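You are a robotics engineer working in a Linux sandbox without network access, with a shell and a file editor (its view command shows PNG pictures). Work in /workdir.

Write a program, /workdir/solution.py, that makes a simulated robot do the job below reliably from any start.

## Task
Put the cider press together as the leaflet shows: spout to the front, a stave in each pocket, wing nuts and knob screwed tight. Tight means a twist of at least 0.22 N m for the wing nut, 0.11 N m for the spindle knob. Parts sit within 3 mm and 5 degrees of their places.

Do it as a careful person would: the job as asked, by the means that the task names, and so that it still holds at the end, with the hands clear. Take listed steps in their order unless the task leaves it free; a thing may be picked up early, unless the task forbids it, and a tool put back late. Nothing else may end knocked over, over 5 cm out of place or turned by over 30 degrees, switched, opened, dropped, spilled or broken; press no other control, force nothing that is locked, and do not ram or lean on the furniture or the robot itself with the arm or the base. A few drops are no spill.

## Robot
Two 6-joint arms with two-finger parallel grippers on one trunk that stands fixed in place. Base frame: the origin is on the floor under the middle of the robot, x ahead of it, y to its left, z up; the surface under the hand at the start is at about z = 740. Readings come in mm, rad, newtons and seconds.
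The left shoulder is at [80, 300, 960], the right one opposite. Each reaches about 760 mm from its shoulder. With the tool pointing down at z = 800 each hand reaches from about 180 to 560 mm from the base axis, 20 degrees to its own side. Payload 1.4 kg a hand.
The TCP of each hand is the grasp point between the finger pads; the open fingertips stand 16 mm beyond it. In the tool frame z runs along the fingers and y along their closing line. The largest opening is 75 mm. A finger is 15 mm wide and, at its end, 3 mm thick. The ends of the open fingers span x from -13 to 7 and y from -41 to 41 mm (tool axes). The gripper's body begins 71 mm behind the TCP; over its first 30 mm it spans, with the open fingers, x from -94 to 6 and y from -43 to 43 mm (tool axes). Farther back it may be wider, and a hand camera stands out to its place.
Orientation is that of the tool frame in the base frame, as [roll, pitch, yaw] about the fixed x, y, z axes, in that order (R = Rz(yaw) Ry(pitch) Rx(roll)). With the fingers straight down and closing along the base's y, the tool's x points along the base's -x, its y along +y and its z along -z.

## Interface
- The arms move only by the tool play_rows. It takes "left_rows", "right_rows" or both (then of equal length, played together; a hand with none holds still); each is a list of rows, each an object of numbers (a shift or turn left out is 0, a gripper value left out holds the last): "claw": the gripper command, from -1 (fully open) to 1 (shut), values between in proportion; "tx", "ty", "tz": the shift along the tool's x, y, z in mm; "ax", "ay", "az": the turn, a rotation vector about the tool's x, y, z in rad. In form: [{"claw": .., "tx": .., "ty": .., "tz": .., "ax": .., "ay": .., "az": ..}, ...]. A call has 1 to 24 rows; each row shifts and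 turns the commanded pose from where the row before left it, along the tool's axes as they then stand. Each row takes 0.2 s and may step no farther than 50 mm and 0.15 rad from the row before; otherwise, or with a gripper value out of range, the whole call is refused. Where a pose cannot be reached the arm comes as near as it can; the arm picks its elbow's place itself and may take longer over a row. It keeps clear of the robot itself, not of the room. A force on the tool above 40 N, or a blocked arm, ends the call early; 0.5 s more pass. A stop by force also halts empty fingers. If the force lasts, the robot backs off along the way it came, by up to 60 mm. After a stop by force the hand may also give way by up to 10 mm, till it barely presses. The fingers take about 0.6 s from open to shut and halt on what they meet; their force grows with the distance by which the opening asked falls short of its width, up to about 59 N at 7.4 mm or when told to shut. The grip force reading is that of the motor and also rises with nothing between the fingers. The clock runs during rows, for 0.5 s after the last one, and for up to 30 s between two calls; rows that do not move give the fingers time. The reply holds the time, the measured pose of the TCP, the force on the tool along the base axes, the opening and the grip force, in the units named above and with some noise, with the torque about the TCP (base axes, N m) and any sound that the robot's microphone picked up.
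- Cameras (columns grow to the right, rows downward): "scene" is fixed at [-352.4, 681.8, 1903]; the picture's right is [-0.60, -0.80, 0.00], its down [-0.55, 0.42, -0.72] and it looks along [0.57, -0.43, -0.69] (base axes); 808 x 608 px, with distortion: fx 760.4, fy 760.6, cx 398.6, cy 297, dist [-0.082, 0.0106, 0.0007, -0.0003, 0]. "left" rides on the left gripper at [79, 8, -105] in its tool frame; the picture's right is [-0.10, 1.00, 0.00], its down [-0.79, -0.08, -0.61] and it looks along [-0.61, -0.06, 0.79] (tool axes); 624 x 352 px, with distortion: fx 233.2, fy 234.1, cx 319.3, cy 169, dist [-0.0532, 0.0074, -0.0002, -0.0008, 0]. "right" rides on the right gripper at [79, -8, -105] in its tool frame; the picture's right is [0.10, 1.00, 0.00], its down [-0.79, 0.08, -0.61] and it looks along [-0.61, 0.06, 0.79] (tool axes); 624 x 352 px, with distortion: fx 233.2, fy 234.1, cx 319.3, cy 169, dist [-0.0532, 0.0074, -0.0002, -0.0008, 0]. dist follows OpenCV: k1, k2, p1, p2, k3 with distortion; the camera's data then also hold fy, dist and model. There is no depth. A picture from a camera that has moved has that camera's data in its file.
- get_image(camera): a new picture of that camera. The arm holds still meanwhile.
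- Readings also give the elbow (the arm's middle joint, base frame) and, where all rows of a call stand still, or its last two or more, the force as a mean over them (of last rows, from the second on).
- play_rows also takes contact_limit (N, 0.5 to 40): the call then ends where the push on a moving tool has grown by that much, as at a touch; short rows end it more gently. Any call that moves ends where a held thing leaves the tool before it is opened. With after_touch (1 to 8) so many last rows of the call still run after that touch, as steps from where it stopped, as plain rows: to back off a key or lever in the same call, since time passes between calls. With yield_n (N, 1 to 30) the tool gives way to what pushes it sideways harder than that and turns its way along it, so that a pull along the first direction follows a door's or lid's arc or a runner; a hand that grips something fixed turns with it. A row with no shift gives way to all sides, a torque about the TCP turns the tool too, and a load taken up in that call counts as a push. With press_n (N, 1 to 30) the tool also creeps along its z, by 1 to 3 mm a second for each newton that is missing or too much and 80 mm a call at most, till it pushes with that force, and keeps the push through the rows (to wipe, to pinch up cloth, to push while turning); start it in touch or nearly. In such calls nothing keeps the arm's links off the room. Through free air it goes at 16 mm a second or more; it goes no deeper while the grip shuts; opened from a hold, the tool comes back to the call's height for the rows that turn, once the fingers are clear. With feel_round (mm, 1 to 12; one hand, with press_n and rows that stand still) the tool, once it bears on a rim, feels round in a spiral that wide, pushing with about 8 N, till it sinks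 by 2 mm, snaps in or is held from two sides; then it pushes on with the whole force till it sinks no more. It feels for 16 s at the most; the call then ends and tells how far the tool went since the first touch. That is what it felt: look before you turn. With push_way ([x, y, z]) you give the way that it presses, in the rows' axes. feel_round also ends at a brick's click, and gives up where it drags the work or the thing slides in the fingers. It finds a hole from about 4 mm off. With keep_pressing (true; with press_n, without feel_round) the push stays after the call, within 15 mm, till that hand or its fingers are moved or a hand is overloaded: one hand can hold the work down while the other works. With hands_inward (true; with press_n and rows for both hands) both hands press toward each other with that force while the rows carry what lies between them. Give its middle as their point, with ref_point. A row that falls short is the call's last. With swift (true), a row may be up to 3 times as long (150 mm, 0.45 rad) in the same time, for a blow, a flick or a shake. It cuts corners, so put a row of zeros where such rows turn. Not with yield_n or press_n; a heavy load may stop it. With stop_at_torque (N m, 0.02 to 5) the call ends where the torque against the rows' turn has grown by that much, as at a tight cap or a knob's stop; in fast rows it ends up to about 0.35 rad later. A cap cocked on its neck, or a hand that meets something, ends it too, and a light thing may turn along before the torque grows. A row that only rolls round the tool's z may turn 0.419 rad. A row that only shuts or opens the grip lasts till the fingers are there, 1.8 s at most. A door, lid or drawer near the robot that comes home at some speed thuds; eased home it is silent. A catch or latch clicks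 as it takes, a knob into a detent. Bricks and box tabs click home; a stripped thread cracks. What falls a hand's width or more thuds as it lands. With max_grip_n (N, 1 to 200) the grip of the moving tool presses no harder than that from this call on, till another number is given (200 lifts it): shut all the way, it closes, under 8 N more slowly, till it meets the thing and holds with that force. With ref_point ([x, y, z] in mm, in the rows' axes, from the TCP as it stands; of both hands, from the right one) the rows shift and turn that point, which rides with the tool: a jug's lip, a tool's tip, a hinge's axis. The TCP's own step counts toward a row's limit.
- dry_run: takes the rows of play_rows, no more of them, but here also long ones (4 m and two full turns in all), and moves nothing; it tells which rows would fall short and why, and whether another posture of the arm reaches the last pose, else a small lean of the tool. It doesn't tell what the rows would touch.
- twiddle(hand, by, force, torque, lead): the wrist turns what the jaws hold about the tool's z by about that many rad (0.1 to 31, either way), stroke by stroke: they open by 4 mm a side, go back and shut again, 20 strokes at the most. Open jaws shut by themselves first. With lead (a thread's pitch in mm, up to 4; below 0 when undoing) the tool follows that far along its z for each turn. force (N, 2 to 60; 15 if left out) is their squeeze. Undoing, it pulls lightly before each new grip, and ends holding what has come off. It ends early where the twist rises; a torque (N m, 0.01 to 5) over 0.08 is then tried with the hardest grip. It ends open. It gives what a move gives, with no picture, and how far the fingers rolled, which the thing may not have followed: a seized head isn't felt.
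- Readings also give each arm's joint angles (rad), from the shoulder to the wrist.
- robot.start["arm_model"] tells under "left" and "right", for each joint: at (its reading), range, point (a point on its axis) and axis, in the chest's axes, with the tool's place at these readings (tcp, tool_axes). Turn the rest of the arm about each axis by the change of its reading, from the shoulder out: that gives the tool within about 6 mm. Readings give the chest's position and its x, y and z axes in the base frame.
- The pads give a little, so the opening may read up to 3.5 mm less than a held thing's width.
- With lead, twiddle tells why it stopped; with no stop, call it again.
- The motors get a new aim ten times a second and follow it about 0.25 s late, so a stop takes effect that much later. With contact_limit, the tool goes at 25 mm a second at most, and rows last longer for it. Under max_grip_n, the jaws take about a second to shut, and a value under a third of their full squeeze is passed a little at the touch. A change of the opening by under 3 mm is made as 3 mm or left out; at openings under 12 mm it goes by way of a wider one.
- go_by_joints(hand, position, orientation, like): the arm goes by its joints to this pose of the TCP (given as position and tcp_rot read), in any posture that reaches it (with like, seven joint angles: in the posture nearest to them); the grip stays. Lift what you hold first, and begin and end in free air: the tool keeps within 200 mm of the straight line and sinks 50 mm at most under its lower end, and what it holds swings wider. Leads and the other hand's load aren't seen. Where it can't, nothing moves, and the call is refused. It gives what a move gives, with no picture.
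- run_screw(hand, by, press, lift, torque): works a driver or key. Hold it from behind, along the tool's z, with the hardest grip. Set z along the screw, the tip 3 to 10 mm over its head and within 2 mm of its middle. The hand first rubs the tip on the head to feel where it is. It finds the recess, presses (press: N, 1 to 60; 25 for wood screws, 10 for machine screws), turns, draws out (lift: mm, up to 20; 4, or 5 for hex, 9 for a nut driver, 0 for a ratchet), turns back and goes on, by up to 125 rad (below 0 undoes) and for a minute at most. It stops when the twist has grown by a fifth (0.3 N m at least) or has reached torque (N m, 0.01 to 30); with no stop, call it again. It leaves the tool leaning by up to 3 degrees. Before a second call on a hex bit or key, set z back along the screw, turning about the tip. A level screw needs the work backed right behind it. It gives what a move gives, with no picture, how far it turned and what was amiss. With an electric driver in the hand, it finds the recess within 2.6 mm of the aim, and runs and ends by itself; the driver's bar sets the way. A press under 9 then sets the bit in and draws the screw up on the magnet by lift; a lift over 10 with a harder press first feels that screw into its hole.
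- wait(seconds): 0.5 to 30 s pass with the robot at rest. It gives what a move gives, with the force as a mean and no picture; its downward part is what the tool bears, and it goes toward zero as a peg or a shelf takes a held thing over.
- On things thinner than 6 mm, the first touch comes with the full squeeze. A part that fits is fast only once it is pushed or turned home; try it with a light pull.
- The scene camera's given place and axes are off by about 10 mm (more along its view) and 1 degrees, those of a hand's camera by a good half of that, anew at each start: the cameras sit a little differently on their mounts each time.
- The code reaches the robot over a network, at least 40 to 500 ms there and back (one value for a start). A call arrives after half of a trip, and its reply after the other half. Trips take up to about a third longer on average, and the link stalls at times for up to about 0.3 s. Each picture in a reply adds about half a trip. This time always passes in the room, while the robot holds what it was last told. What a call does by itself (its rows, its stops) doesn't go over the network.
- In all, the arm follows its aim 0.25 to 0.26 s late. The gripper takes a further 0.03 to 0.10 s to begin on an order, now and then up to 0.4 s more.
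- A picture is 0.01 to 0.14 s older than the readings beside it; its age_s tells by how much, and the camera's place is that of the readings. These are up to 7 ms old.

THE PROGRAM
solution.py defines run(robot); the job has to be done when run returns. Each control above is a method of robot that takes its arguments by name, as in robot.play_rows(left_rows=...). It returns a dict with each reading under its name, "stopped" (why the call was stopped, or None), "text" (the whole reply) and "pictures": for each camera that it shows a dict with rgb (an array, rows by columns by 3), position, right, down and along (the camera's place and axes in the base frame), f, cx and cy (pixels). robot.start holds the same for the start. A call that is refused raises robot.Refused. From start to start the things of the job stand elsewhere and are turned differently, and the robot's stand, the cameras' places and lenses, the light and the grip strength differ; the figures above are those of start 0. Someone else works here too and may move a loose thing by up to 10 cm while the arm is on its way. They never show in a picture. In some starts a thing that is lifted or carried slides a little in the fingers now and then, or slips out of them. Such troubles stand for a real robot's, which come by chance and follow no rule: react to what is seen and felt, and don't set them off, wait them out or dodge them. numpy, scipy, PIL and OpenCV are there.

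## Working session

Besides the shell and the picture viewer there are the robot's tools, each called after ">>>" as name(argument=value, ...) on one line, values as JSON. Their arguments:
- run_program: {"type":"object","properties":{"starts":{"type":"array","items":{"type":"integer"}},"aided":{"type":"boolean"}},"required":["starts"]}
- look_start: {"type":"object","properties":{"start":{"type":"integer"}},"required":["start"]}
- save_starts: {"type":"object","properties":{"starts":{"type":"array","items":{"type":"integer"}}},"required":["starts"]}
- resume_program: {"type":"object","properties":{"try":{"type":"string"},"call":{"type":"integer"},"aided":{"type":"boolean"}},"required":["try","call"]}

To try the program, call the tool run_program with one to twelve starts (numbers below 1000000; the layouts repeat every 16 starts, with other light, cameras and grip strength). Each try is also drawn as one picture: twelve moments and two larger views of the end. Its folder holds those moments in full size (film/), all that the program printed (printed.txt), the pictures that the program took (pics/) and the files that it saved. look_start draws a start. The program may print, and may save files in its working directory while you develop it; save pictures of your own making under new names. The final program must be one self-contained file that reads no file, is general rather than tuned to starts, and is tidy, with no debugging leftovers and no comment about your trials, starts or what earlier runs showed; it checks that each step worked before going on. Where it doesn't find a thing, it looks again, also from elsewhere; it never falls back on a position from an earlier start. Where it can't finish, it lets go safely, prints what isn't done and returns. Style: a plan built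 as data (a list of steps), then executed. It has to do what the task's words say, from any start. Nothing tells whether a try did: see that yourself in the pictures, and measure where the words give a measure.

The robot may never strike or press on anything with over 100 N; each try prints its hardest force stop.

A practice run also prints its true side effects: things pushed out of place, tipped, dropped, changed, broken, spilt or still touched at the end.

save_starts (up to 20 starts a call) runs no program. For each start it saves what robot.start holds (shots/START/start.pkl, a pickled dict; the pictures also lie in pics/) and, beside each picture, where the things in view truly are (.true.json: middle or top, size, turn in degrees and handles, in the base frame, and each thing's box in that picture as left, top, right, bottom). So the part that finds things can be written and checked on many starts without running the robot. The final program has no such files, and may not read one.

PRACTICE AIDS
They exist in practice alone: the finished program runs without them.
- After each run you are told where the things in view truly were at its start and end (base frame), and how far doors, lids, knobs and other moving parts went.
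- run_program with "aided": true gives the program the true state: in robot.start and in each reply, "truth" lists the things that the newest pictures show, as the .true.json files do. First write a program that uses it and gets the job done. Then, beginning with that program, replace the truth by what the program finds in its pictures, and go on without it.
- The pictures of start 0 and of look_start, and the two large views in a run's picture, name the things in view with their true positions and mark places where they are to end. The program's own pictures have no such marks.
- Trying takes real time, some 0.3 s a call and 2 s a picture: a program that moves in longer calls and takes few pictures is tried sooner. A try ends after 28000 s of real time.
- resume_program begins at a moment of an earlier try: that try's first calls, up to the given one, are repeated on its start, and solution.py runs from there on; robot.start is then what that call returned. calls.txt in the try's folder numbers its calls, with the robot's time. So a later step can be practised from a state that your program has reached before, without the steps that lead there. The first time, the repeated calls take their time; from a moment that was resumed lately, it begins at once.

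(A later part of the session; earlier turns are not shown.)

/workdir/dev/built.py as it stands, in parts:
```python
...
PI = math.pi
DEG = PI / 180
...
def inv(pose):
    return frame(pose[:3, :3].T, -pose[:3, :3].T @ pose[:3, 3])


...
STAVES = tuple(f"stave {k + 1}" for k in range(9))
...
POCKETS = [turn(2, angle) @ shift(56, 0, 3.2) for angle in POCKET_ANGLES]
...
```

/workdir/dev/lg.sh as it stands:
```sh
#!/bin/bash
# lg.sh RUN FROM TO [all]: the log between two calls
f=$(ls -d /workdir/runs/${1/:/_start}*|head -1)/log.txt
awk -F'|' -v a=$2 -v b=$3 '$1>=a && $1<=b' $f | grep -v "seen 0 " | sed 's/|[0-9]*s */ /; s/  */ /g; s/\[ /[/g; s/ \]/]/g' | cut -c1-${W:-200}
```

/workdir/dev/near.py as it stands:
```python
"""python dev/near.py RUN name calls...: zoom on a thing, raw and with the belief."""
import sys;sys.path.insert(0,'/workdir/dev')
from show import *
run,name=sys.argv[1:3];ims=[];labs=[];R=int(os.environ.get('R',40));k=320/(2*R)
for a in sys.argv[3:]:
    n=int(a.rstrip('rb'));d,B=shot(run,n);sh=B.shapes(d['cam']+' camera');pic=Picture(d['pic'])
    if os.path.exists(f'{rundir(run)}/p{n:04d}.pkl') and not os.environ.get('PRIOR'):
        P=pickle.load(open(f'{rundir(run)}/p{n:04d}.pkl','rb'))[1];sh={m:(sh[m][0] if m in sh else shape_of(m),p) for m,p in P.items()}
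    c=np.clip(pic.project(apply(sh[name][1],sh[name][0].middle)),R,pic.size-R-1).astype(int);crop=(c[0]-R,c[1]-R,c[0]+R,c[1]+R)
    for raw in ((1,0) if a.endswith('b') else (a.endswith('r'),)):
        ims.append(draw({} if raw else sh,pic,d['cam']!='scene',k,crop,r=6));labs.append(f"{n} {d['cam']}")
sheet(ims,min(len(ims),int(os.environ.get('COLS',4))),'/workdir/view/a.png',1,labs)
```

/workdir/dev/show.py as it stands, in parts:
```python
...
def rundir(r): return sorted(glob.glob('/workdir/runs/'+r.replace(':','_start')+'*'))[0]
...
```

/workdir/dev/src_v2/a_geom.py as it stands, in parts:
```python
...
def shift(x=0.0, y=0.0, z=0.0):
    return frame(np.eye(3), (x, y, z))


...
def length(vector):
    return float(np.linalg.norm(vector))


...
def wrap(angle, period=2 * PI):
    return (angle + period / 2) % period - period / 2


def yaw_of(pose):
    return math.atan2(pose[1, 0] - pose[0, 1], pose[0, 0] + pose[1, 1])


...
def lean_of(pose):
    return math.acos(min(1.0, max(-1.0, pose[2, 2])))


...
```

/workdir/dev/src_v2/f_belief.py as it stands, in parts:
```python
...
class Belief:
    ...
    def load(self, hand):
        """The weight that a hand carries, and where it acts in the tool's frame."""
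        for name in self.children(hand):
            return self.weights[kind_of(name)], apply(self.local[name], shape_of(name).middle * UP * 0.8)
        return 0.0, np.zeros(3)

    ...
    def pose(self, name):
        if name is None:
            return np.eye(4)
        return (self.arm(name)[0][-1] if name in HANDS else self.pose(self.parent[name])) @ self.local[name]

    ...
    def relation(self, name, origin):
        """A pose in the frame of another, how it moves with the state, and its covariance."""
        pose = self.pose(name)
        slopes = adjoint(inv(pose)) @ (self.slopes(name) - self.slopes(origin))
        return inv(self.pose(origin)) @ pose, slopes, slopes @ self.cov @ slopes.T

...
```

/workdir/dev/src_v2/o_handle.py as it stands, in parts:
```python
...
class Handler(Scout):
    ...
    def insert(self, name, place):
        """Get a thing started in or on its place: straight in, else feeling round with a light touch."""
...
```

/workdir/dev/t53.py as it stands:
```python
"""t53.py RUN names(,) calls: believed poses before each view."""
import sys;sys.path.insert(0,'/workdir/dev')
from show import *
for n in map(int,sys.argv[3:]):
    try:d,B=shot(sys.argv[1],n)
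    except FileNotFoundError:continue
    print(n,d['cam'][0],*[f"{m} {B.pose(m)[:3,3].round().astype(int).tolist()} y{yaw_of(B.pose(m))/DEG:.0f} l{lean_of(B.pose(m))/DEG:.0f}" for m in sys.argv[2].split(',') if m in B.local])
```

```bash
cd /workdir; W=150 dev/lg.sh 045:121 122 176 | grep -vE "(ok) sup|lag" | head -90; sed -n 60,109p src/k_paths.py
```

```text
122 play 24 r [305.6 -345.1 1089.6] F[-2.6 1. -3.3] T[0.01, -0.02, -0.04] w41.1
123 play 3 r [292. -350.2 1090.7] F[0.5 -0.1 0.7] T[-0.08, -0.03, -0.04] w41.1
124 play 3 r [292.3 -349.4 1086.7] F[-0.9 0.2 -0.2] T[-0.02, 0.02, 0.02] w41.1
124 travel left
125 play 24 l [512.2 61.6 1049.3] F[0.4 -0.7 0.2] T[0.02, 0.02, 0.04] w30.7
126 play 15 l [561.8 -31.9 924.7] F[-0.4 0.6 1.2] T[0.05, 0.0, -0.03] w30.7
127 hold stave 9 left True [0.7 0.1 -0.2] [-0. -0.6 0.]
128 play 4 l [579.1 -37.8 903.5] F[-1.1 0.8 -0.8] T[0.0, -0.01, 0.0] w30.7
129 hold stave 9 left True [0.9 0.1 -0.3] [-0. -1.2 0.]
130 play 22 r [439.3 -53.7 866.8] F[-0.6 -0.6 0.8] T[-0.01, 0.02, -0.02] w75.1
131 hold stave 9 right True [0.1 0.1 0.7] [-0.7 -1. -0.6]
132 play 2 l [580.6 -33.8 903.7] F[-2.6 2.1 -1.] T[0.01, -0.02, 0.04] w30.7
132 off stave 9 [0.4 1. 7.2] [0.1 -0.2 0.3]
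133 play 7 l [580.7 -34.6 899.8] F[1.3 0.1 1.8] T[0.1, 0.08, 0.05] w30.7
133 off stave 9 [1.3 1.6 3.4] [0.2 -0.5 0.4]
134 play 24 l [580. -35.3 891.2] F[-2.2 1.4 0.] T[-0.05, -0.08, -0.03] w30.7
135 play 1 l [580.2 -35.1 891.4] F[0.7 0.1 -0.4] T[-0.09, -0.08, -0.02] w30.7
135 off stave 9 [-0.2 -1.3 -5.] [-0.5 0.3 -0.2]
135 off stave 9 [-0.2 -1.3 -5.] [-0.5 0.3 -0.2]
136 hold stave 9 right True [0.2 0.1 0.6] [-1. -1. -0.9]
136 off stave 9 [-0.4 -1.1 -5.] [-0.5 0.3 0.3]
137 play 1 l [580.6 -34.3 893.6] F[0. -0.7 0.6] T[-0.02, -0.01, -0.02] w38.9
138 play 5 l [566.8 -20. 938.7] F[0.8 -0.5 -0.1] T[0.01, 0.01, 0.02] w38.9
139 off stave 9 [-7.6 0.7 -12.4] [0. 3.6 -0.4]
139 INSPECT stave 9
140 play 24 r [661.3 -135.4 849.5] F[1.3 0.5 0.4] T[0.01, 0.01, -0.02] w75.1
141 play 3 r [658.9 -134.7 845.3] F[-10.6 1.6 1.2] T[-0.02, -0.04, 0.02] w75.1
142 play 3 r [663. -134.7 854.] F[-5.5 -0.1 0.4] T[0.05, 0.0, 0.03] w75.1
143 MISHAP the stave 9 does not sit right
143 INSPECT stave 9
144 play 24 r [470.4 -64.5 984.4] F[0.4 0.1 1.] T[0.0, 0.08, -0.01] w75.1
145 play 12 r [445.7 -3.2 863.4] F[0.7 0. 1.7] T[-0.08, 0.05, 0.02] w75.1
146 FETCH stave 9 right w 10 tilt 42 at [587.3 -30.8 767.]
147 play 24 l [292.5 348.8 1089.2] F[1. -0.2 1.1] T[0.02, -0.01, 0.0] w38.9
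148 play 1 l [292.5 348.8 1089.2] F[0.2 -0.7 0.8] T[-0.01, -0.02, -0.03] w38.9
148 travel right
149 play 10 r [566.5 -27.6 911.9] F[-2.2 -1.6 -0.3] T[-0.01, -0.04, -0.01] w22.2
151 play 4 r [580.4 -26.3 893.9] F[-1.2 -0.7 1.3] T[-0.02, 0.0, -0.01] w22.2
152 MISHAP the hand has no room at the stave 9
153 play 5 r [562.6 -33.5 934.5] F[-0.7 -0.4 -0.7] T[0.01, 0.01, 0.01] w22.2
153 INSPECT stave 9
154 play 24 r [628.4 -155.4 854.9] F[1.7 0.6 0.6] T[0.01, 0.08, -0.01] w75.1
155 play 1 r [628.4 -155.3 854.8] F[0.1 0.2 0.8] T[-0.02, 0.0, 0.0] w75.1
156 MISHAP no grip takes the stave 9 to its place
156 INSPECT stave 9
157 play 24 r [500.4 23.3 860.] F[0.6 0.1 1.4] T[-0.03, 0.06, 0.02] w75.1
158 play 2 r [500.3 23.3 860.1] F[0.2 -0.2 0.4] T[-0.02, -0.02, -0.01] w75.1
159 play 3 r [501.8 25.1 860.8] F[-0.8 -0.3 0.1] T[0.04, 0.01, 0.06] w75.1
160 MISHAP no grip takes the stave 9 to its place
160 INSPECT stave 9
161 play 24 r [649.3 -77.8 895.8] F[-4.1 -0.4 1.2] T[0.0, 0.02, 0.03] w75.1
162 play 4 r [656.6 -77. 855.5] F[-1.8 -0.6 1.3] T[-0.03, 0.04, 0.05] w75.1
163 R pan NO sup 0.40 seen 506 sur 2 [-0.2 -0.1 -0.4] [0. -0.1 0.1]
163 R stave 9 NO sup 0.49 seen 111 sur 41 [0.3 -2.1 -1.4] [1. -0.9 -4.4]
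164 play 24 l [473. -9. 875.8] F[-0.6 0.1 1.3] T[-0.03, 0.01, 0.03] w74.7
165 play 5 l [503.5 -6.7 865.6] F[-2.3 1.6 -0.3] T[0.0, -0.02, 0.02] w74.7
166 play 3 l [504.2 -6.9 864.7] F[-6.3 9.1 0.4] T[-0.01, 0.02, 0.02] w74.7
167 MISHAP no grip takes the stave 9 to its place
167 INSPECT stave 9
168 play 13 r [588. -164.2 859.7] F[1.8 0.9 -0.8] T[0.02, 0.04, 0.02] w75.1
169 play 3 r [586.5 -164.3 859.] F[-0.2 0. 0.9] T[0.02, -0.01, -0.02] w75.1
171 wait 0 {'seconds': 0.5} l [503.8 -7.4 865.] F[-1.3 1.6 0.1] T[-0.03, 0.03, -0.02] w74.7 r [586.6 -164.8 859.1] F[0.2 -0.4 0.7] T[-0.03, 0.03, -0.0
171 CHECKPOINT 3 
171 FETCH stave 3 left w 10 tilt 30 at [413.7 261.7 745.8]
171 travel left
172 play 24 l [389.8 272.2 900.5] F[-0.4 0.7 -1.6] T[-0.06, -0.02, -0.03] w18.5
173 play 1 l [389.9 273. 900.3] F[0.8 0.1 0.5] T[-0.04, 0.01, -0.01] w18.5
175 play 5 l [396.1 270. 872.] F[-0.3 -0.1 1.2] T[0.03, -0.03, 0.0] w18.5
            chain = [1]
            while chain[-1]:
                chain.append(before[chain[-1]])
            for a, b in zip(chain, chain[1:]):
                if (a, b) not in checked:
                    checked |= {(a, b), (b, a)}
                    worst = pinch(joint_line(hand, pool[a], pool[b], 12))
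                    lengths[a, b] = lengths[b, a] = lengths[a, b] * (1 + 10 * worst.mean()) + 3 * worst.max() ** 2
                    if worst.max() > (attempt > 300):
                        break
            else:
                return pool[chain[::-1]]
    return None


def view_worth(camera, points, blockers, unlike):
    """How well a camera sees the points: from near, from the side, and not as another camera does."""
    seen = apply(inv(camera), points)
    shown = (np.abs(seen[:, :2]) < seen[:, 2:] * (1.1, 0.65)).all(1)
    for shape, pose in blockers:
        back = inv(pose)
        shown[shown] = ~shape.hides(apply(back, camera[:3, 3]), apply(back, points[shown]))
    sight = points.mean(0) - camera[:3, 3]
    askew = 1.0 if unlike is None else 0.35 + length(np.cross(unit(sight * (1, 1, 0)), unit(unlike * (1, 1, 0))))
    return shown.mean() * 200 / length(sight) * askew * (0.6 + length(unit(sight)[:2]))


def find_views(belief, hand, points, unlike=None, keep_off=()):
    """Postures from which a hand's camera sees some points, the best first; None stands for staying put."""
    middle, mount = points.mean(0), belief.local[hand + " camera"]
    room = Room(belief, hand, (), True, keep_off)
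    tools = []
    for heading, tilt, far, aside in itertools.product(degrees(-120, 120, 20), degrees(-30, 75, 15), (190, 250, 330),
                                                       (-0.5, 0, 0.5)):
        tool = tool_pose((0, 0, 0), heading, tilt)
        tools.append(moved(tool, middle - apply(tool @ mount, far * unit(np.array([aside, -0.33, 1])))))
    tools = np.array(tools)
    tools = tools[joint_room(belief.joints_to_read(hand, tools)) > 0.1]
    hopes = np.array([view_worth(tool @ mount, middle[None], (), unlike) for tool in tools])
    tools = tools[np.argsort(-hopes * np.random.default_rng(0).uniform(0.6, 1, len(hopes)))[:260]]
    tools = np.r_[[belief.pose(hand)], tools]
    clear = room.clearance(tools, FULL_OPENING) > PATH_ROOM + 4
    blockers = [(shape_of(name), belief.pose(name)) for name in belief.things()
                if length(belief.pose(name)[:3, 3] - middle) < shape_of(name).radius + 200]
    blockers += arm_shapes(belief.arm(OTHER[hand])[0], belief.opening[OTHER[hand]])
    rated = []
    for k in np.flatnonzero(clear)[:45]:
        worth = view_worth(tools[k] @ mount, points, blockers + [(gripper_shape(round(FULL_OPENING), 2.0), tools[k])], unlike)
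        rated.append((worth * (1 if k else 1.25), belief.joints_to_read(hand, tools[k]) if k else None))
    return [joints for worth, joints in sorted(rated, key=lambda item: -item[0]) if worth > 0]
```

```bash
cd /workdir; R=70 COLS=4 python dev/near.py 045:121 "stave 9" 136b 139b 143b 170b; W=150 dev/lg.sh 045:121 138 171 | grep "stave 9"
```

```text
139 L stave 9 ok sup 0.80 seen 85 sur 5 [-10. 1. 2.] [0.2 4.5 -0.2]
139 off stave 9 [-7.6 0.7 -12.4] [0. 3.6 -0.4]
139 INSPECT stave 9
143 R stave 9 ok sup 0.72 seen 93 sur 29 [16.7 -0.7 -3.5] [1.5 -1. -29.6]
143 MISHAP the stave 9 does not sit right
143 INSPECT stave 9
146 R stave 9 ok sup 0.73 seen 65 sur 5 [-7.4 -2.7 -0.6] [-5.1 -7.5 -6.]
146 FETCH stave 9 right w 10 tilt 42 at [587.3 -30.8 767.]
150 R stave 9 ok sup 0.52 seen 122 sur 3 [-0.3 2.8 -0.3] [0.1 -0.2 4.]
152 R stave 9 ok sup 0.50 seen 136 sur 22 [2.5 -1.8 1.5] [0.6 0.6 -0.3]
152 MISHAP the hand has no room at the stave 9
153 INSPECT stave 9
156 R stave 9 ok sup 0.62 seen 101 sur 9 [3.4 -2.2 1.7] [1.1 -1.7 17.]
156 MISHAP no grip takes the stave 9 to its place
156 INSPECT stave 9
160 R stave 9 ok sup 0.80 seen 136 sur 8 [5.7 5.7 1.5] [-0. 1.6 14.4]
160 MISHAP no grip takes the stave 9 to its place
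160 INSPECT stave 9
163 R stave 9 NO sup 0.49 seen 111 sur 41 [0.3 -2.1 -1.4] [1. -0.9 -4.4]
167 L stave 9 ok sup 0.84 seen 124 sur 1 [4.5 2.8 0.6] [-0.3 0.4 1.]
167 MISHAP no grip takes the stave 9 to its place
167 INSPECT stave 9
170 R stave 9 ok sup 0.60 seen 101 sur 8 [-6.1 -6.8 -2.4] [1.7 -1.8 -2.]
```

View /workdir/view/a.png

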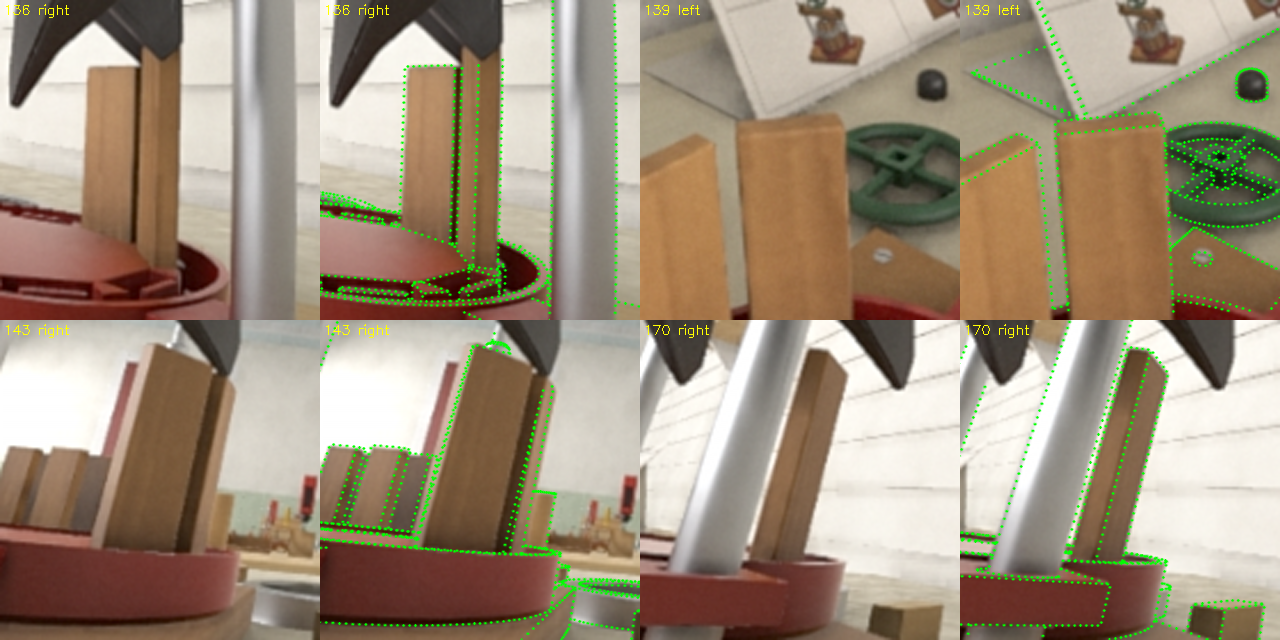

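```bash
cd /workdir; cat > dev/t66.py <<'E'
"""t66.py RUN: the believed offsets of pan, hoop, plate from the base at each checkpoint."""
import sys;sys.path.insert(0,'/workdir/dev')
from show import *
np.set_printoptions(precision=1,suppress=True,linewidth=200,floatmode='fixed')
for run in sys.argv[1:]:
  for f in sorted(glob.glob(rundir(run)+'/c*.pkl')):
    n,k,d=pickle.load(open(f,'rb'));B=d['belief']
    if k in (11,12,13,15,19):
        print(run,n,k,'base',B.pose('base')[:3,3],*[f"{m} {(inv(B.pose('base'))@B.pose(m))[:3,3]} sd{np.sqrt(np.diag(B.relation(m,'base')[2]))[:2].max():.1f}" for m in ('pan','hoop','plate','yoke') if B.parent[m] in ('base','pan')])
E
python dev/t66.py 045:114 045:117 045:121 045:126; W=150 dev/lg.sh 045:126 345 375 | grep -E "off hoop|hoop|play" | grep -v lag | tail -22
```

```text
045:114 394 11 base [501.2  47.6 740.1] pan [ 0.2  1.4 26.1] sd0.3 hoop [  1.6   3.2 111.9] sd0.4
045:114 454 12 base [502.0  47.1 740.1] pan [ 0.2  1.1 26.1] sd0.1 hoop [  1.5   3.3 111.9] sd0.1 plate [ 0.6  0.9 47.2] sd0.4
045:114 482 13 base [502.1  46.9 740.1] pan [ 0.2  1.1 26.1] sd0.1 hoop [  1.5   3.3 112.0] sd0.1 plate [ 0.6  0.9 47.2] sd0.4 yoke [  0.1  -0.3 157.9] sd0.5
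045:114 527 15 base [502.3  46.8 740.1] pan [ 0.2  1.1 26.1] sd0.1 hoop [  1.6   3.3 111.9] sd0.1 plate [ 0.7  1.0 47.2] sd0.4 yoke [ -0.1  -0.6 157.9] sd0.2
045:114 1005 19 base [506.6  44.9 740.2] pan [ 0.1  1.1 26.1] sd0.1 hoop [  1.8   3.4 112.0] sd0.1 plate [ 0.7  1.0 47.2] sd0.4 yoke [ -0.1  -0.9 157.7] sd0.1
045:117 437 11 base [598.5  99.8 740.3] pan [-0.4  0.8 25.8] sd0.1 hoop [  0.1   3.1 111.9] sd0.4
045:117 488 12 base [599.1 100.1 740.3] pan [-0.4  0.8 25.8] sd0.1 hoop [  0.1   3.4 111.9] sd0.2 plate [-0.1  0.4 47.1] sd0.6
045:117 537 13 base [599.3 100.0 740.3] pan [-0.5  0.8 25.8] sd0.1 hoop [  0.2   3.5 111.8] sd0.2 plate [-0.1  0.5 47.1] sd0.6 yoke [  0.4   0.0 158.0] sd0.5
045:117 590 15 base [599.4 100.0 740.3] pan [-0.5  0.8 25.8] sd0.1 hoop [  0.3   3.6 111.8] sd0.1 plate [-0.1  0.5 47.1] sd0.6 yoke [  0.5  -0.8 157.7] sd0.2
045:117 1370 19 base [601.7 101.6 740.3] pan [-0.6  0.8 25.9] sd0.1 hoop [  0.5   3.2 111.8] sd0.1 plate [-0.2  0.4 47.2] sd0.6 yoke [  0.3  -0.4 157.5] sd0.1
045:121 397 11 base [545.3  -0.3 739.7] pan [ 0.1  0.6 25.8] sd0.3 hoop [  1.0   1.5 112.9] sd0.4
045:121 467 12 base [545.3  -0.3 739.8] pan [-0.1  0.3 25.9] sd0.3 hoop [  0.2   1.0 112.5] sd0.3 plate [ 1.0  0.4 47.1] sd0.4
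045:121 496 13 base [545.5  -0.2 739.8] pan [ 0.1  0.4 25.9] sd0.3 hoop [  0.3   1.1 112.5] sd0.2 plate [ 1.1  0.5 47.1] sd0.4 yoke [  0.2   0.4 157.9] sd0.5
045:121 543 15 base [545.7  -0.2 739.8] pan [ 0.0  0.5 25.8] sd0.2 hoop [  0.3   1.1 112.3] sd0.1 plate [ 1.1  0.5 47.1] sd0.4 yoke [  0.5   0.3 158.0] sd0.2
045:121 1119 19 base [546.0  -0.1 739.9] pan [ 0.1  0.7 25.9] sd0.1 hoop [  0.6   1.2 112.2] sd0.1 plate [ 1.2  0.6 47.1] sd0.4 yoke [  0.7   0.2 157.7] sd0.1
045:126 367 11 base [449.5 144.3 740.1] pan [ 1.0 -0.5 25.9] sd0.1 hoop [  2.7  -2.0 112.2] sd0.3
045:126 398 12 base [449.5 144.3 740.1] pan [ 1.0 -0.5 25.9] sd0.1 hoop [  3.3  -2.3 111.9] sd0.2 plate [ 2.2 -0.7 47.3] sd0.5
045:126 426 13 base [454.8 142.7 740.1] pan [ 1.0 -0.6 25.9] sd0.1 hoop [  3.1  -2.2 113.1] sd0.5 plate [ 1.8 -1.2 47.6] sd0.4 yoke [ -0.8   0.3 157.8] sd0.4
045:126 481 15 base [454.7 142.7 740.1] pan [ 1.0 -0.5 26.0] sd0.1 hoop [  4.2  -2.1 112.0] sd0.2 plate [ 1.8 -1.1 47.6] sd0.4 yoke [ -0.8   0.5 157.6] sd0.2
045:126 959 19 base [455.5 142.9 740.2] pan [ 1.0 -0.4 26.0] sd0.1 hoop [  3.9  -2.0 112.0] sd0.1 plate [ 1.7 -1.0 47.9] sd0.3 yoke [ -0.7   0.4 157.6] sd0.1
359 hold hoop right True [-0.1 0. 1.3] [-0.2 -0.2 -0.1]
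360 play 1 l [425.9 98.3 890.4] F[-4.2 2. -2.2] T[-0.18, 0.16, 0.04] w12.2
360 off hoop [0.3 -0.4 13.2] [-0. -0.1 0.2]
361 play 7 l [425.7 97.6 883.4] F[-0.1 -0.9 -1.7] T[-0.14, 0.1, 0.0] w12.2
361 off hoop [0.2 -0.7 6.1] [-0.1 -0.1 0.2]
361 off hoop [0.2 -0.7 6.1] [-0.1 -0.1 0.2]
362 play 3 l [427.4 97.4 880.2] F[-2.9 1.9 -1.3] T[-0.13, 0.17, 0.02] w12.2
362 off hoop [1.1 -2.3 2.9] [-0.5 -0.3 0.1]
362 off hoop [1.1 -2.3 2.9] [-0.5 -0.3 0.1]
363 R hoop ok sup 0.90 seen 106 sur 1 [0.7 -0.6 0.2] [-0.1 -0.1 -0.3]
363 hold hoop right True [-0.4 0. 1.5] [-0.2 -0.4 -0.]
363 off hoop [1.6 -2.9 3.1] [-0.6 -0.4 0.]
364 play 1 l [427.9 96.2 881.7] F[-0.6 0.7 -0.1] T[0.0, -0.01, -0.01] w22.4
365 play 6 l [412.5 102.7 928.5] F[0.2 -0.4 -0.7] T[-0.04, -0.02, 0.0] w22.4
366 L hoop ok sup 0.67 seen 384 sur 8 [0.5 -2.3 0.7] [0.1 0.1 0.4]
366 off hoop [0.6 -2.3 -7.5] [0. 0. 0.3]
368 play 24 l [599.5 515.7 874.7] F[-2.6 -1.9 0.2] T[-0.05, -0.01, -0.02] w43.4
369 play 1 l [599.5 515.7 874.7] F[-2.5 -1.7 -0.1] T[-0.03, 0.02, 0.02] w43.4
371 play 4 l [609. 524.6 851.5] F[-0.8 -0.2 0.1] T[-0.01, 0.03, 0.0] w43.4
373 play 3 l [616. 528.3 831.2] F[-1.9 -1.3 0.8] T[0.0, 0.0, -0.02] w43.4
374 play 1 l [615. 526.1 828.3] F[-5.3 -2.7 0.2] T[0.05, -0.04, 0.03] w43.4
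375 play 1 l [614.5 527.6 828.8] F[-2.3 -1.3 -0.2] T[-0.03, 0.0, -0.01] w43.4
```

```bash
cd /workdir; python - <<'E'
import sys;sys.path.insert(0,'/workdir/dev')
from show import *
np.set_printoptions(precision=1,suppress=True,linewidth=200,floatmode='fixed')
for d in sorted(glob.glob('runs/04[05]*')):
  o=[]
  for f in sorted(glob.glob(d+'/c*.pkl')):
    n,k,x=pickle.load(open(f,'rb'));B=x['belief']
    if k in (18,19):
        P=inv(B.pose('base'))@B.pose('wheel');o.append('%d yaw %.1f %s'%(n,wrap(yaw_of(P),PI/2)/DEG,P[:3,3]))
    if k==19:o.append(str([ '%.1f/%.1f'%(length(min((inv(s)@inv(B.pose('pan'))@B.pose(m)@shift(z=50) for s in POCKETS),key=lambda p:length(p[:2,3]))[:2,3]),lean_of(inv(B.pose('base'))@B.pose(m))/DEG) for m in STAVES]))
  if o:print(d[-12:],*o)
E
W=150 dev/lg.sh 045:114 0 2000 | awk '/PUT wheel/{p=1} p{print} /CHECKPOINT 18/{exit}' | grep -E "off|hold|PUT|play" | tail -22;  W=170 dev/lg.sh 045:121 886 897 | grep -v "sup"; W=170 dev/lg.sh 045:126 750 760 | grep -v "sup"
```

```text
040_start102 781 yaw 4.1 [ -0.2   0.1 237.8] 921 yaw 4.6 [  0.1   0.6 237.6] ['0.9/0.3', '0.5/0.7', '1.2/0.8', '0.5/0.6', '0.4/0.5', '0.2/0.1', '0.8/0.6', '0.8/0.2', '0.5/0.3']
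040_start110 720 yaw -0.1 [  0.3   0.3 237.4] 856 yaw -0.4 [  0.3  -0.0 237.7] ['0.4/0.5', '0.7/0.3', '0.3/0.2', '0.6/0.5', '0.3/0.4', '0.6/0.5', '0.5/0.4', '0.3/0.5', '1.0/0.2']
040_start111 727 yaw -0.0 [  0.3   0.1 237.6] 858 yaw 0.5 [  0.3   0.4 237.8] ['0.3/0.2', '0.4/0.2', '0.2/0.2', '0.6/0.5', '0.5/0.4', '0.5/0.5', '0.5/0.2', '0.1/0.2', '0.8/0.3']
/040_start99 737 yaw -0.5 [  0.5  -0.9 237.6] 870 yaw -0.3 [  0.2  -0.8 237.8] ['0.5/0.2', '0.5/0.2', '0.4/0.5', '0.9/0.2', '0.6/0.4', '0.4/0.3', '0.6/0.4', '0.7/0.6', '0.4/0.3']
045_start114 824 yaw -0.1 [ -0.1  -0.9 237.8] 1005 yaw 0.3 [  0.2  -0.8 237.9] ['0.4/0.5', '0.6/0.8', '0.4/0.6', '0.1/0.2', '0.2/0.2', '1.1/0.6', '0.4/0.5', '0.8/0.5', '0.3/0.7']
045_start117 1141 yaw -0.0 [  1.1  -0.4 237.4] 1370 yaw -0.0 [  0.7  -0.5 237.7] ['0.8/0.2', '0.1/0.1', '0.3/0.3', '0.3/0.0', '0.6/0.4', '0.3/0.5', '0.2/0.9', '0.6/0.6', '0.3/0.6']
045_start121 950 yaw -0.5 [  0.6   0.1 237.9] 1119 yaw -0.4 [  0.6  -0.1 238.1] ['0.1/0.0', '0.8/0.2', '0.2/0.2', '0.3/0.3', '0.2/0.2', '0.1/0.3', '0.1/0.0', '0.7/0.3', '0.2/0.1']
045_start126 808 yaw -0.2 [ -0.2   0.0 237.6] 959 yaw -0.4 [ -0.7   0.3 237.9] ['0.9/0.6', '1.3/0.4', '0.1/0.8', '0.7/0.2', '0.4/0.7', '0.4/0.3', '1.5/0.2', '0.2/0.8', '0.7/0.6']
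809 play 22 l [394.9 127.4 1023.] F[0.1 0.1 -0.3] T[0.02, -0.02, 0.02] w75.0
810 play 3 l [393.6 127.9 1026.] F[0.4 -0.4 0.3] T[0.04, 0.01, 0.01] w75.0
811 play 3 l [390.4 128.2 1025.] F[1. -0.9 0.7] T[-0.03, 0.02, 0.02] w75.0
812 hold wheel left True [0.2 0. 0.1] [0.2 0.3 -0.]
813 play 3 r [486.4 49.9 1031.4] F[3.4 1.9 -1.1] T[-0.03, 0.05, -0.01] w33.3
813 off wheel [-0.1 0.5 24.7] [-0.1 0.1 -0.1]
814 play 6 r [486.8 50.3 1021.2] F[2.2 1.4 -1.6] T[0.0, 0.04, -0.03] w33.3
814 off wheel [0.1 -0.1 14.5] [-0.1 0.1 -0.1]
814 off wheel [0.1 -0.1 14.5] [-0.1 0.1 -0.1]
815 play 6 r [486.7 50.4 1019.7] F[0.9 0.7 1.8] T[-0.06, -0.01, 0.01] w33.3
815 off wheel [0.3 -0.5 13.] [-1.3 -0.8 -0.1]
816 play 24 r [486.3 50.2 1011.3] F[2.5 2.8 -1.2] T[-0.02, 0.01, -0.02] w33.3
817 play 1 r [486.4 50. 1011.3] F[1.7 1.6 -1.2] T[-0.02, 0.0, -0.01] w33.3
818 play 3 r [487.1 50. 1007.3] F[2.4 2.5 -0.7] T[-0.04, 0.0, 0.0] w33.3
818 off wheel [0.5 0.3 0.7] [0.1 0.1 -0.1]
818 off wheel [0.5 0.3 0.7] [0.1 0.1 -0.1]
819 hold wheel left True [0.2 0. 0.2] [0.3 0.1 -0.]
819 off wheel [0.5 0.1 0.4] [-0.1 0.1 -0.2]
820 play 1 r [486.5 49.2 1006.5] F[3.8 3.6 2.8] T[-0.07, 0.01, 0.04] w33.3
821 play 1 r [485.6 49.4 1006.5] F[0.7 -0.2 0.1] T[-0.02, -0.02, 0.02] w42.2
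822 play 6 r [473.5 37.4 1054.3] F[-0.4 0. -0.9] T[0.04, 0.01, 0.0] w42.2
823 off wheel [0.1 0.3 0.2] [-0.5 0.1 0.]
886 play 1 l [544.7 107.2 956.2] F[-4.7 0.5 -2.] T[0.01, 0.0, -0.01] w57.7
888 play 23 l [536.5 91.6 964.5] F[-1.4 2.1 -0.4] T[-0.03, -0.01, -0.03] w57.7
889 play 1 l [536.7 89.8 963.3] F[2.1 -3. 1.8] T[-0.12, 0.1, -0.04] w16.6
890 play 23 {'stop_at_torque': 0.22} l [544.7 106.9 958.5] F[-1.5 -0.9 1.1] T[-0.15, 0.23, 0.11] w16.6
891 play 1 l [543.9 106.8 959.4] F[-2.8 0.1 -0.9] T[0.03, -0.01, 0.03] w58.5
893 play 23 l [536.3 89.3 961.7] F[-1.9 2.3 -0.4] T[0.0, -0.01, 0.01] w58.5
894 play 1 l [539. 88.7 966.7] F[-3.2 2.7 -1.2] T[0.04, -0.02, 0.02] w28.1 stopped in row 1 (left hand): the force on the tool passed its limit at 40 N (the readings are 
895 play 23 {'stop_at_torque': 0.22} l [532.7 91. 965.1] F[-2.7 1.9 0.] T[-0.09, -0.03, -0.04] w28.9 stopped in row 6 (left hand): the torque grew by the amount asked; th
896 play 2 l [532.5 91.4 965.4] F[0.3 -3.4 0.2] T[0.1, 0.08, 0.5] w27.8
896 twist 1.39 lag [0.3 -0.4 0.5 -0.4 1.3 0.9]
897 play 2 l [532.1 92. 965.1] F[-1.2 -2.1 0.9] T[0.03, -0.01, 0.57] w27.8
897 twist 1.32 lag [0.5 -0.5 0.4 -0.1 1.8 1.2]
751 play 23 l [443.7 51.4 955.9] F[-0.5 2.1 -0.1] T[0.03, 0.02, 0.0] w58.1
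752 play 1 l [442.7 50.5 955.6] F[0.2 -0.9 0.5] T[-0.05, 0.06, 0.01] w22.8
753 play 23 {'stop_at_torque': 0.22} l [445.6 61.4 960.4] F[-0.8 0.6 -0.2] T[0.1, -0.07, 0.05] w22.8
754 play 1 l [445.9 59.8 959.9] F[1. 0.4 1.3] T[0.09, 0.02, -0.01] w57.7
756 play 10 l [441.1 57. 955.7] F[1.6 -0.5 -0.3] T[0.0, 0.01, 0.02] w57.7
757 play 1 l [443. 55.9 959.] F[-0.2 0.5 -0.3] T[0.01, -0.1, 0.05] w16.8 stopped in row 1 (left hand): the force on the tool passed its limit at 40 N (the readings are fr
758 play 10 {'stop_at_torque': 0.22} l [445.5 57.4 964.1] F[0.4 -0.4 1.3] T[-0.01, -0.18, 0.03] w16.4 stopped in row 7 (left hand): the torque grew by the amount asked; t
759 play 1 l [445.4 57.7 964.1] F[-0.4 -0.2 0.] T[0.0, 0.01, 0.02] w58.1
```

```bash
cd /workdir; python dev/t53.py 045:114 base,wheel,yoke 823 1003 1004; W=150 dev/lg.sh 040:102 0 2000 | awk '/PUT wheel/{p=1} p{print} /CHECKPOINT 18/{exit}' | grep -E "off|hold|PUT|wheel ok" | tail -12; n=$(ls runs/045_start114/v*.pkl | tail -1 | grep -oE "[0-9]{4}" | tail -1); echo $n; K=1.2 COLS=2 python dev/show.py 045:114 823r 823 ${n}r $n
```

```text
823 r base [503, 46, 740] y-1 l0 wheel [503, 45, 978] y89 l0 yoke [502, 45, 898] y179 l0
1004 l base [506, 45, 740] y-1 l0 wheel [506, 44, 978] y89 l0 yoke [506, 44, 898] y179 l0
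771 off wheel [-0.2 -0.1 9.3] [0. -0.5 -0.2]
773 L wheel ok sup 0.79 seen 122 sur 2 [0.2 -0.3 -0.4] [-0.8 -0.7 -0.1]
773 hold wheel left True [-0.1 -0.1 1.] [1.5 -0.7 1.1]
774 off wheel [-0.2 -0.3 4.] [0.1 0.1 0.]
774 off wheel [-0.2 -0.3 4.] [0.1 0.1 0.]
775 off wheel [-0.3 -0.2 2.9] [0.2 0.1 -0.]
775 off wheel [-0.3 -0.2 2.9] [0.2 0.1 -0.]
776 L wheel ok sup 0.80 seen 122 sur 3 [-0.2 -0.3 0.2] [-0.3 0.2 -0.2]
776 hold wheel left True [-0.2 -0.1 1.] [1.7 -0.7 1.1]
776 off wheel [-0.2 -0.3 3.] [0. 0.2 -0.1]
780 R wheel ok sup 0.67 seen 392 sur 3 [-0.5 0.5 0.6] [-0.3 0.1 4.2]
780 off wheel [-0.1 0.1 0.2] [-0.4 0.1 4.]
1004
```

View /workdir/view/a.png

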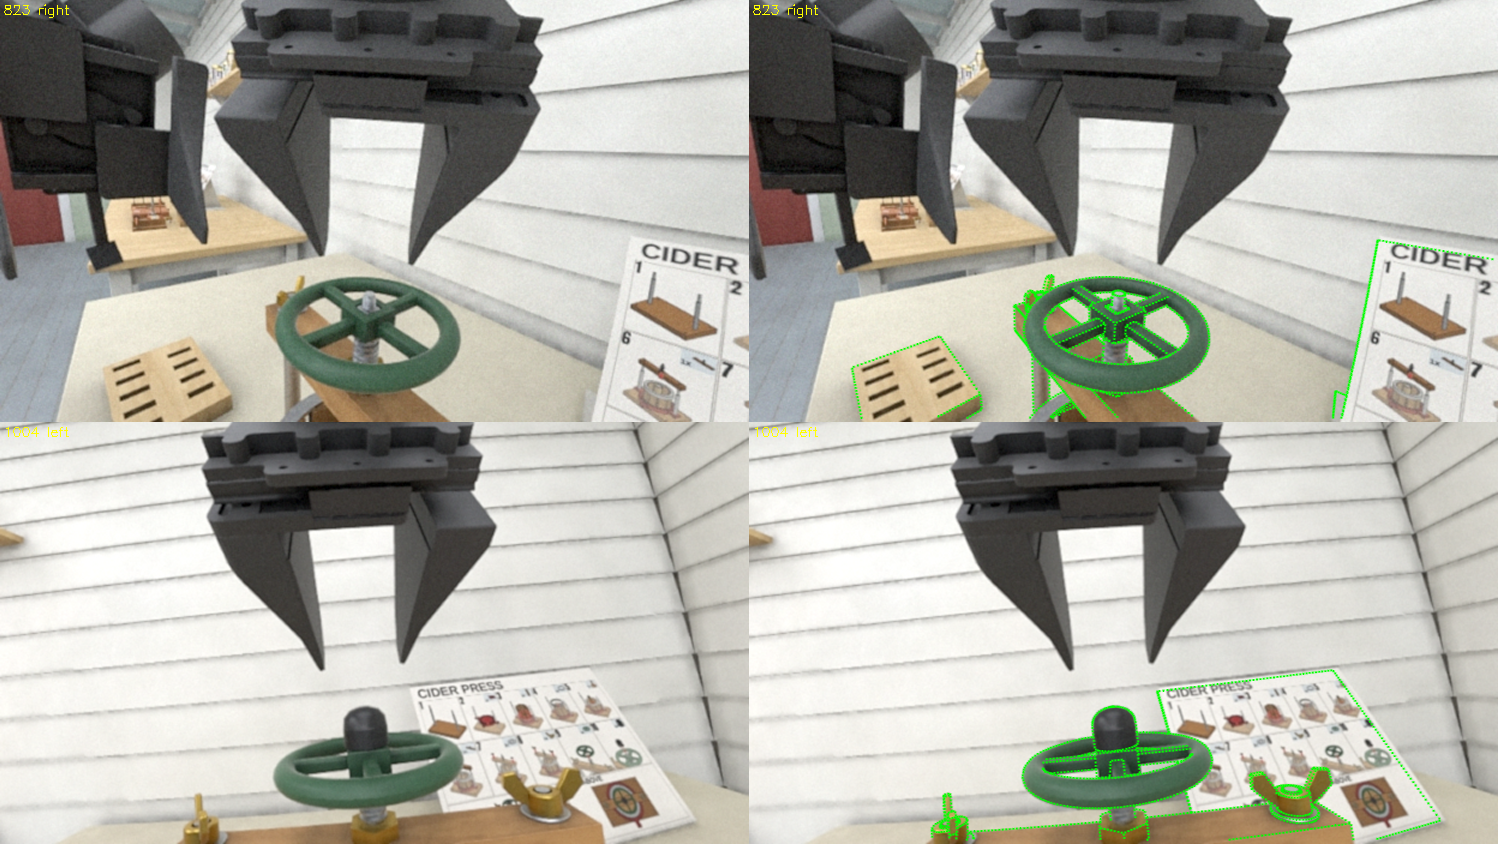

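```bash
cd /workdir; wc -l src/*.py; cat src/l_arms.py
```

```text
   207 src/a_geom.py
    38 src/a_hue.py
   140 src/b_mesh.py
    84 src/c_hand.py
   208 src/d_vision.py
    96 src/e_parts.py
   222 src/f_belief.py
    14 src/g_paint.py
   304 src/h_sight.py
   159 src/i_grips.py
   202 src/j_plan.py
   109 src/k_paths.py
    99 src/l_arms.py
    40 src/m_steps.py
   165 src/n_look.py
   266 src/o_handle.py
   101 src/p_screw.py
   168 src/q_job.py
  2622 total
# ---------------------------------------------------------------- moving the arms

# How far each joint trails its aim for friction, and how far it gives for each N m.
DEADBAND = np.array([0.05, 0.24, 0.16, 0.08, 0.08, 0.08]) * DEG
SOFTNESS = np.array([0.72, 0.72, 0.72, 5.7, 5.7, 5.7]) * DEG
COMMANDED = np.r_[JOINT_LOW[:2], STRAIGHT, JOINT_LOW[3:]] + 0.005, JOINT_HIGH - 0.005
ROW_MM, ROW_RAD, MOST_ROWS = 32.0, 0.11, 24
NO_PUSH = np.zeros(3)


class Mishap(Exception):
    """Something went otherwise than planned; a new look and a new try may mend it."""


class Arms:
    """The robot's controls, with the belief kept up to date."""

    def __init__(self, robot):
        self.robot, self.reply, self.belief = robot, robot.start, Belief()
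        self.belief.begin(self.reply, self.reply["pictures"]["scene"])
        self.aim = {hand: tool_read(self.reply, hand) for hand in HANDS}
        self.sag = {hand: np.zeros(6) for hand in HANDS}

    def view(self, camera):
        return View(self.belief, camera, self.robot.get_image(camera=camera)["pictures"][camera])

    def play(self, hand, aims, opening=None, **options):
        """Command the tool through some poses; the answer says whether it got through them."""
        aims = [pose for a, b in zip([self.aim[hand], *aims], aims) for pose in line(a, b, 48, 0.145)]
        rows = [dict(zip(("tx", "ty", "tz", "ax", "ay", "az"), six_of(inv(a) @ b).tolist()))
                for a, b in zip([self.aim[hand], *aims], aims)]
        if opening is not None:
            rows[0]["claw"] = float(np.clip(1 - 2 * opening / FULL_OPENING, -1, 1))
        for k in range(0, len(rows), MOST_ROWS):
            self.reply = self.robot.play_rows(**{hand + "_rows": rows[k:k + MOST_ROWS]}, **options)
            self.belief.read(self.reply)
            if self.reply["stopped"] or "out of reach" in self.reply["text"]:
                self.aim[hand] = tool_read(self.reply, hand)
                return False
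        self.aim[hand] = aims[-1]
        return True

    def drive(self, hand, joints, opening=None, push=None, **options):
        """Take the joints through some readings, leading each by its friction and its load.

        A push (N, in the base's axes) is what the tool would exert if it were held at those readings.  Without one
        the way is taken to be free, and what the arm falls short tells the load's weight.
        """
        belief, frames = self.belief, links(hand, joints)
        weight, centre = belief.load(hand)
        went = np.diff(np.r_[[belief.joints[hand]], joints], axis=0)
        lead = DEADBAND * np.clip(went / (0.15 * DEG), -1, 1) + self.sag[hand]
        lead += SOFTNESS * joint_torques(frames, centre, weight * UP + (0 if push is None else push))
        aims = list(links(hand, np.clip(joints + lead, *COMMANDED))[-1])
        settling = min(round(np.abs(went[-1]).max() / 0.025), 3)
        done = self.play(hand, aims + aims[-1:] * settling, opening, **options)
        self.short = joints[-1] - belief.joints[hand]
        if done and push is None:
            short, per_newton = self.short.copy(), SOFTNESS * joint_torques(frames, centre, UP)[-1]
            for name in belief.children(hand):
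                more = per_newton @ short / (per_newton @ per_newton + (1.2 * DEG / weight) ** 2)
                belief.weights[kind_of(name)] += more
                short -= more * per_newton
            self.sag[hand] = np.clip(self.sag[hand] + short - 0.7 * np.clip(short, -0.2 * DEG, 0.2 * DEG), -DEG, DEG)
        return done

    def follow(self, hand, postures, opening=None):
        """Go by the joints through some postures, halting briefly at each.

        Where an empty hand stays well off the last one, the robot's aim has come apart from the one kept here.
        """
        joints = []
        for start, end in zip([self.belief.joints[hand], *postures], postures):
            tools = links(hand, np.linspace(start, end, 9))[-1]
            rows = 8 * np.max([gap(a, b) for a, b in zip(tools, tools[1:])], 0) / (ROW_MM, ROW_RAD)
            part = np.linspace(0, 1, math.ceil(rows.max() * 1.15) + 2)[1:, None]
            joints += list(start + (end - start) * (part - 0.15 * np.sin(2 * PI * part) / (2 * PI)))
        done = self.drive(hand, np.array(joints), opening)
        for anew in (False, True):
            if done and not self.belief.children(hand) and np.abs(self.short).max() > 0.9 * DEG:
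                if anew:
                    self.aim[hand], self.sag[hand] = tool_read(self.reply, hand), np.zeros(6)
                done = self.drive(hand, np.array(joints[-1:] * 3))
        return done

    def trace(self, hand, poses, push=NO_PUSH, **options):
        """Go through some true poses while in touch with something."""
        tools = np.array([self.belief.reading_for(hand, pose) for pose in poses])
        return self.drive(hand, joints_for(hand, tools), push=push, **options)

    def twist(self, hand, axis):
        """The torque (N m) with which the last move left the tool pressing clockwise about a frame's z."""
        twists = adjoint(inv(axis)) @ joint_twists(self.belief.arm(hand)[0])
        return -np.linalg.solve(twists.T, self.short / SOFTNESS)[5]

    def steer(self, hand, pose, pace=ROW_MM, opening=None, **options):
        """Go straight to where the tool truly is at a pose."""
        tools = line(tool_read(self.reply, hand), self.belief.reading_for(hand, pose), pace, ROW_RAD)
        return self.drive(hand, joints_for(hand, tools), opening, **options)
```

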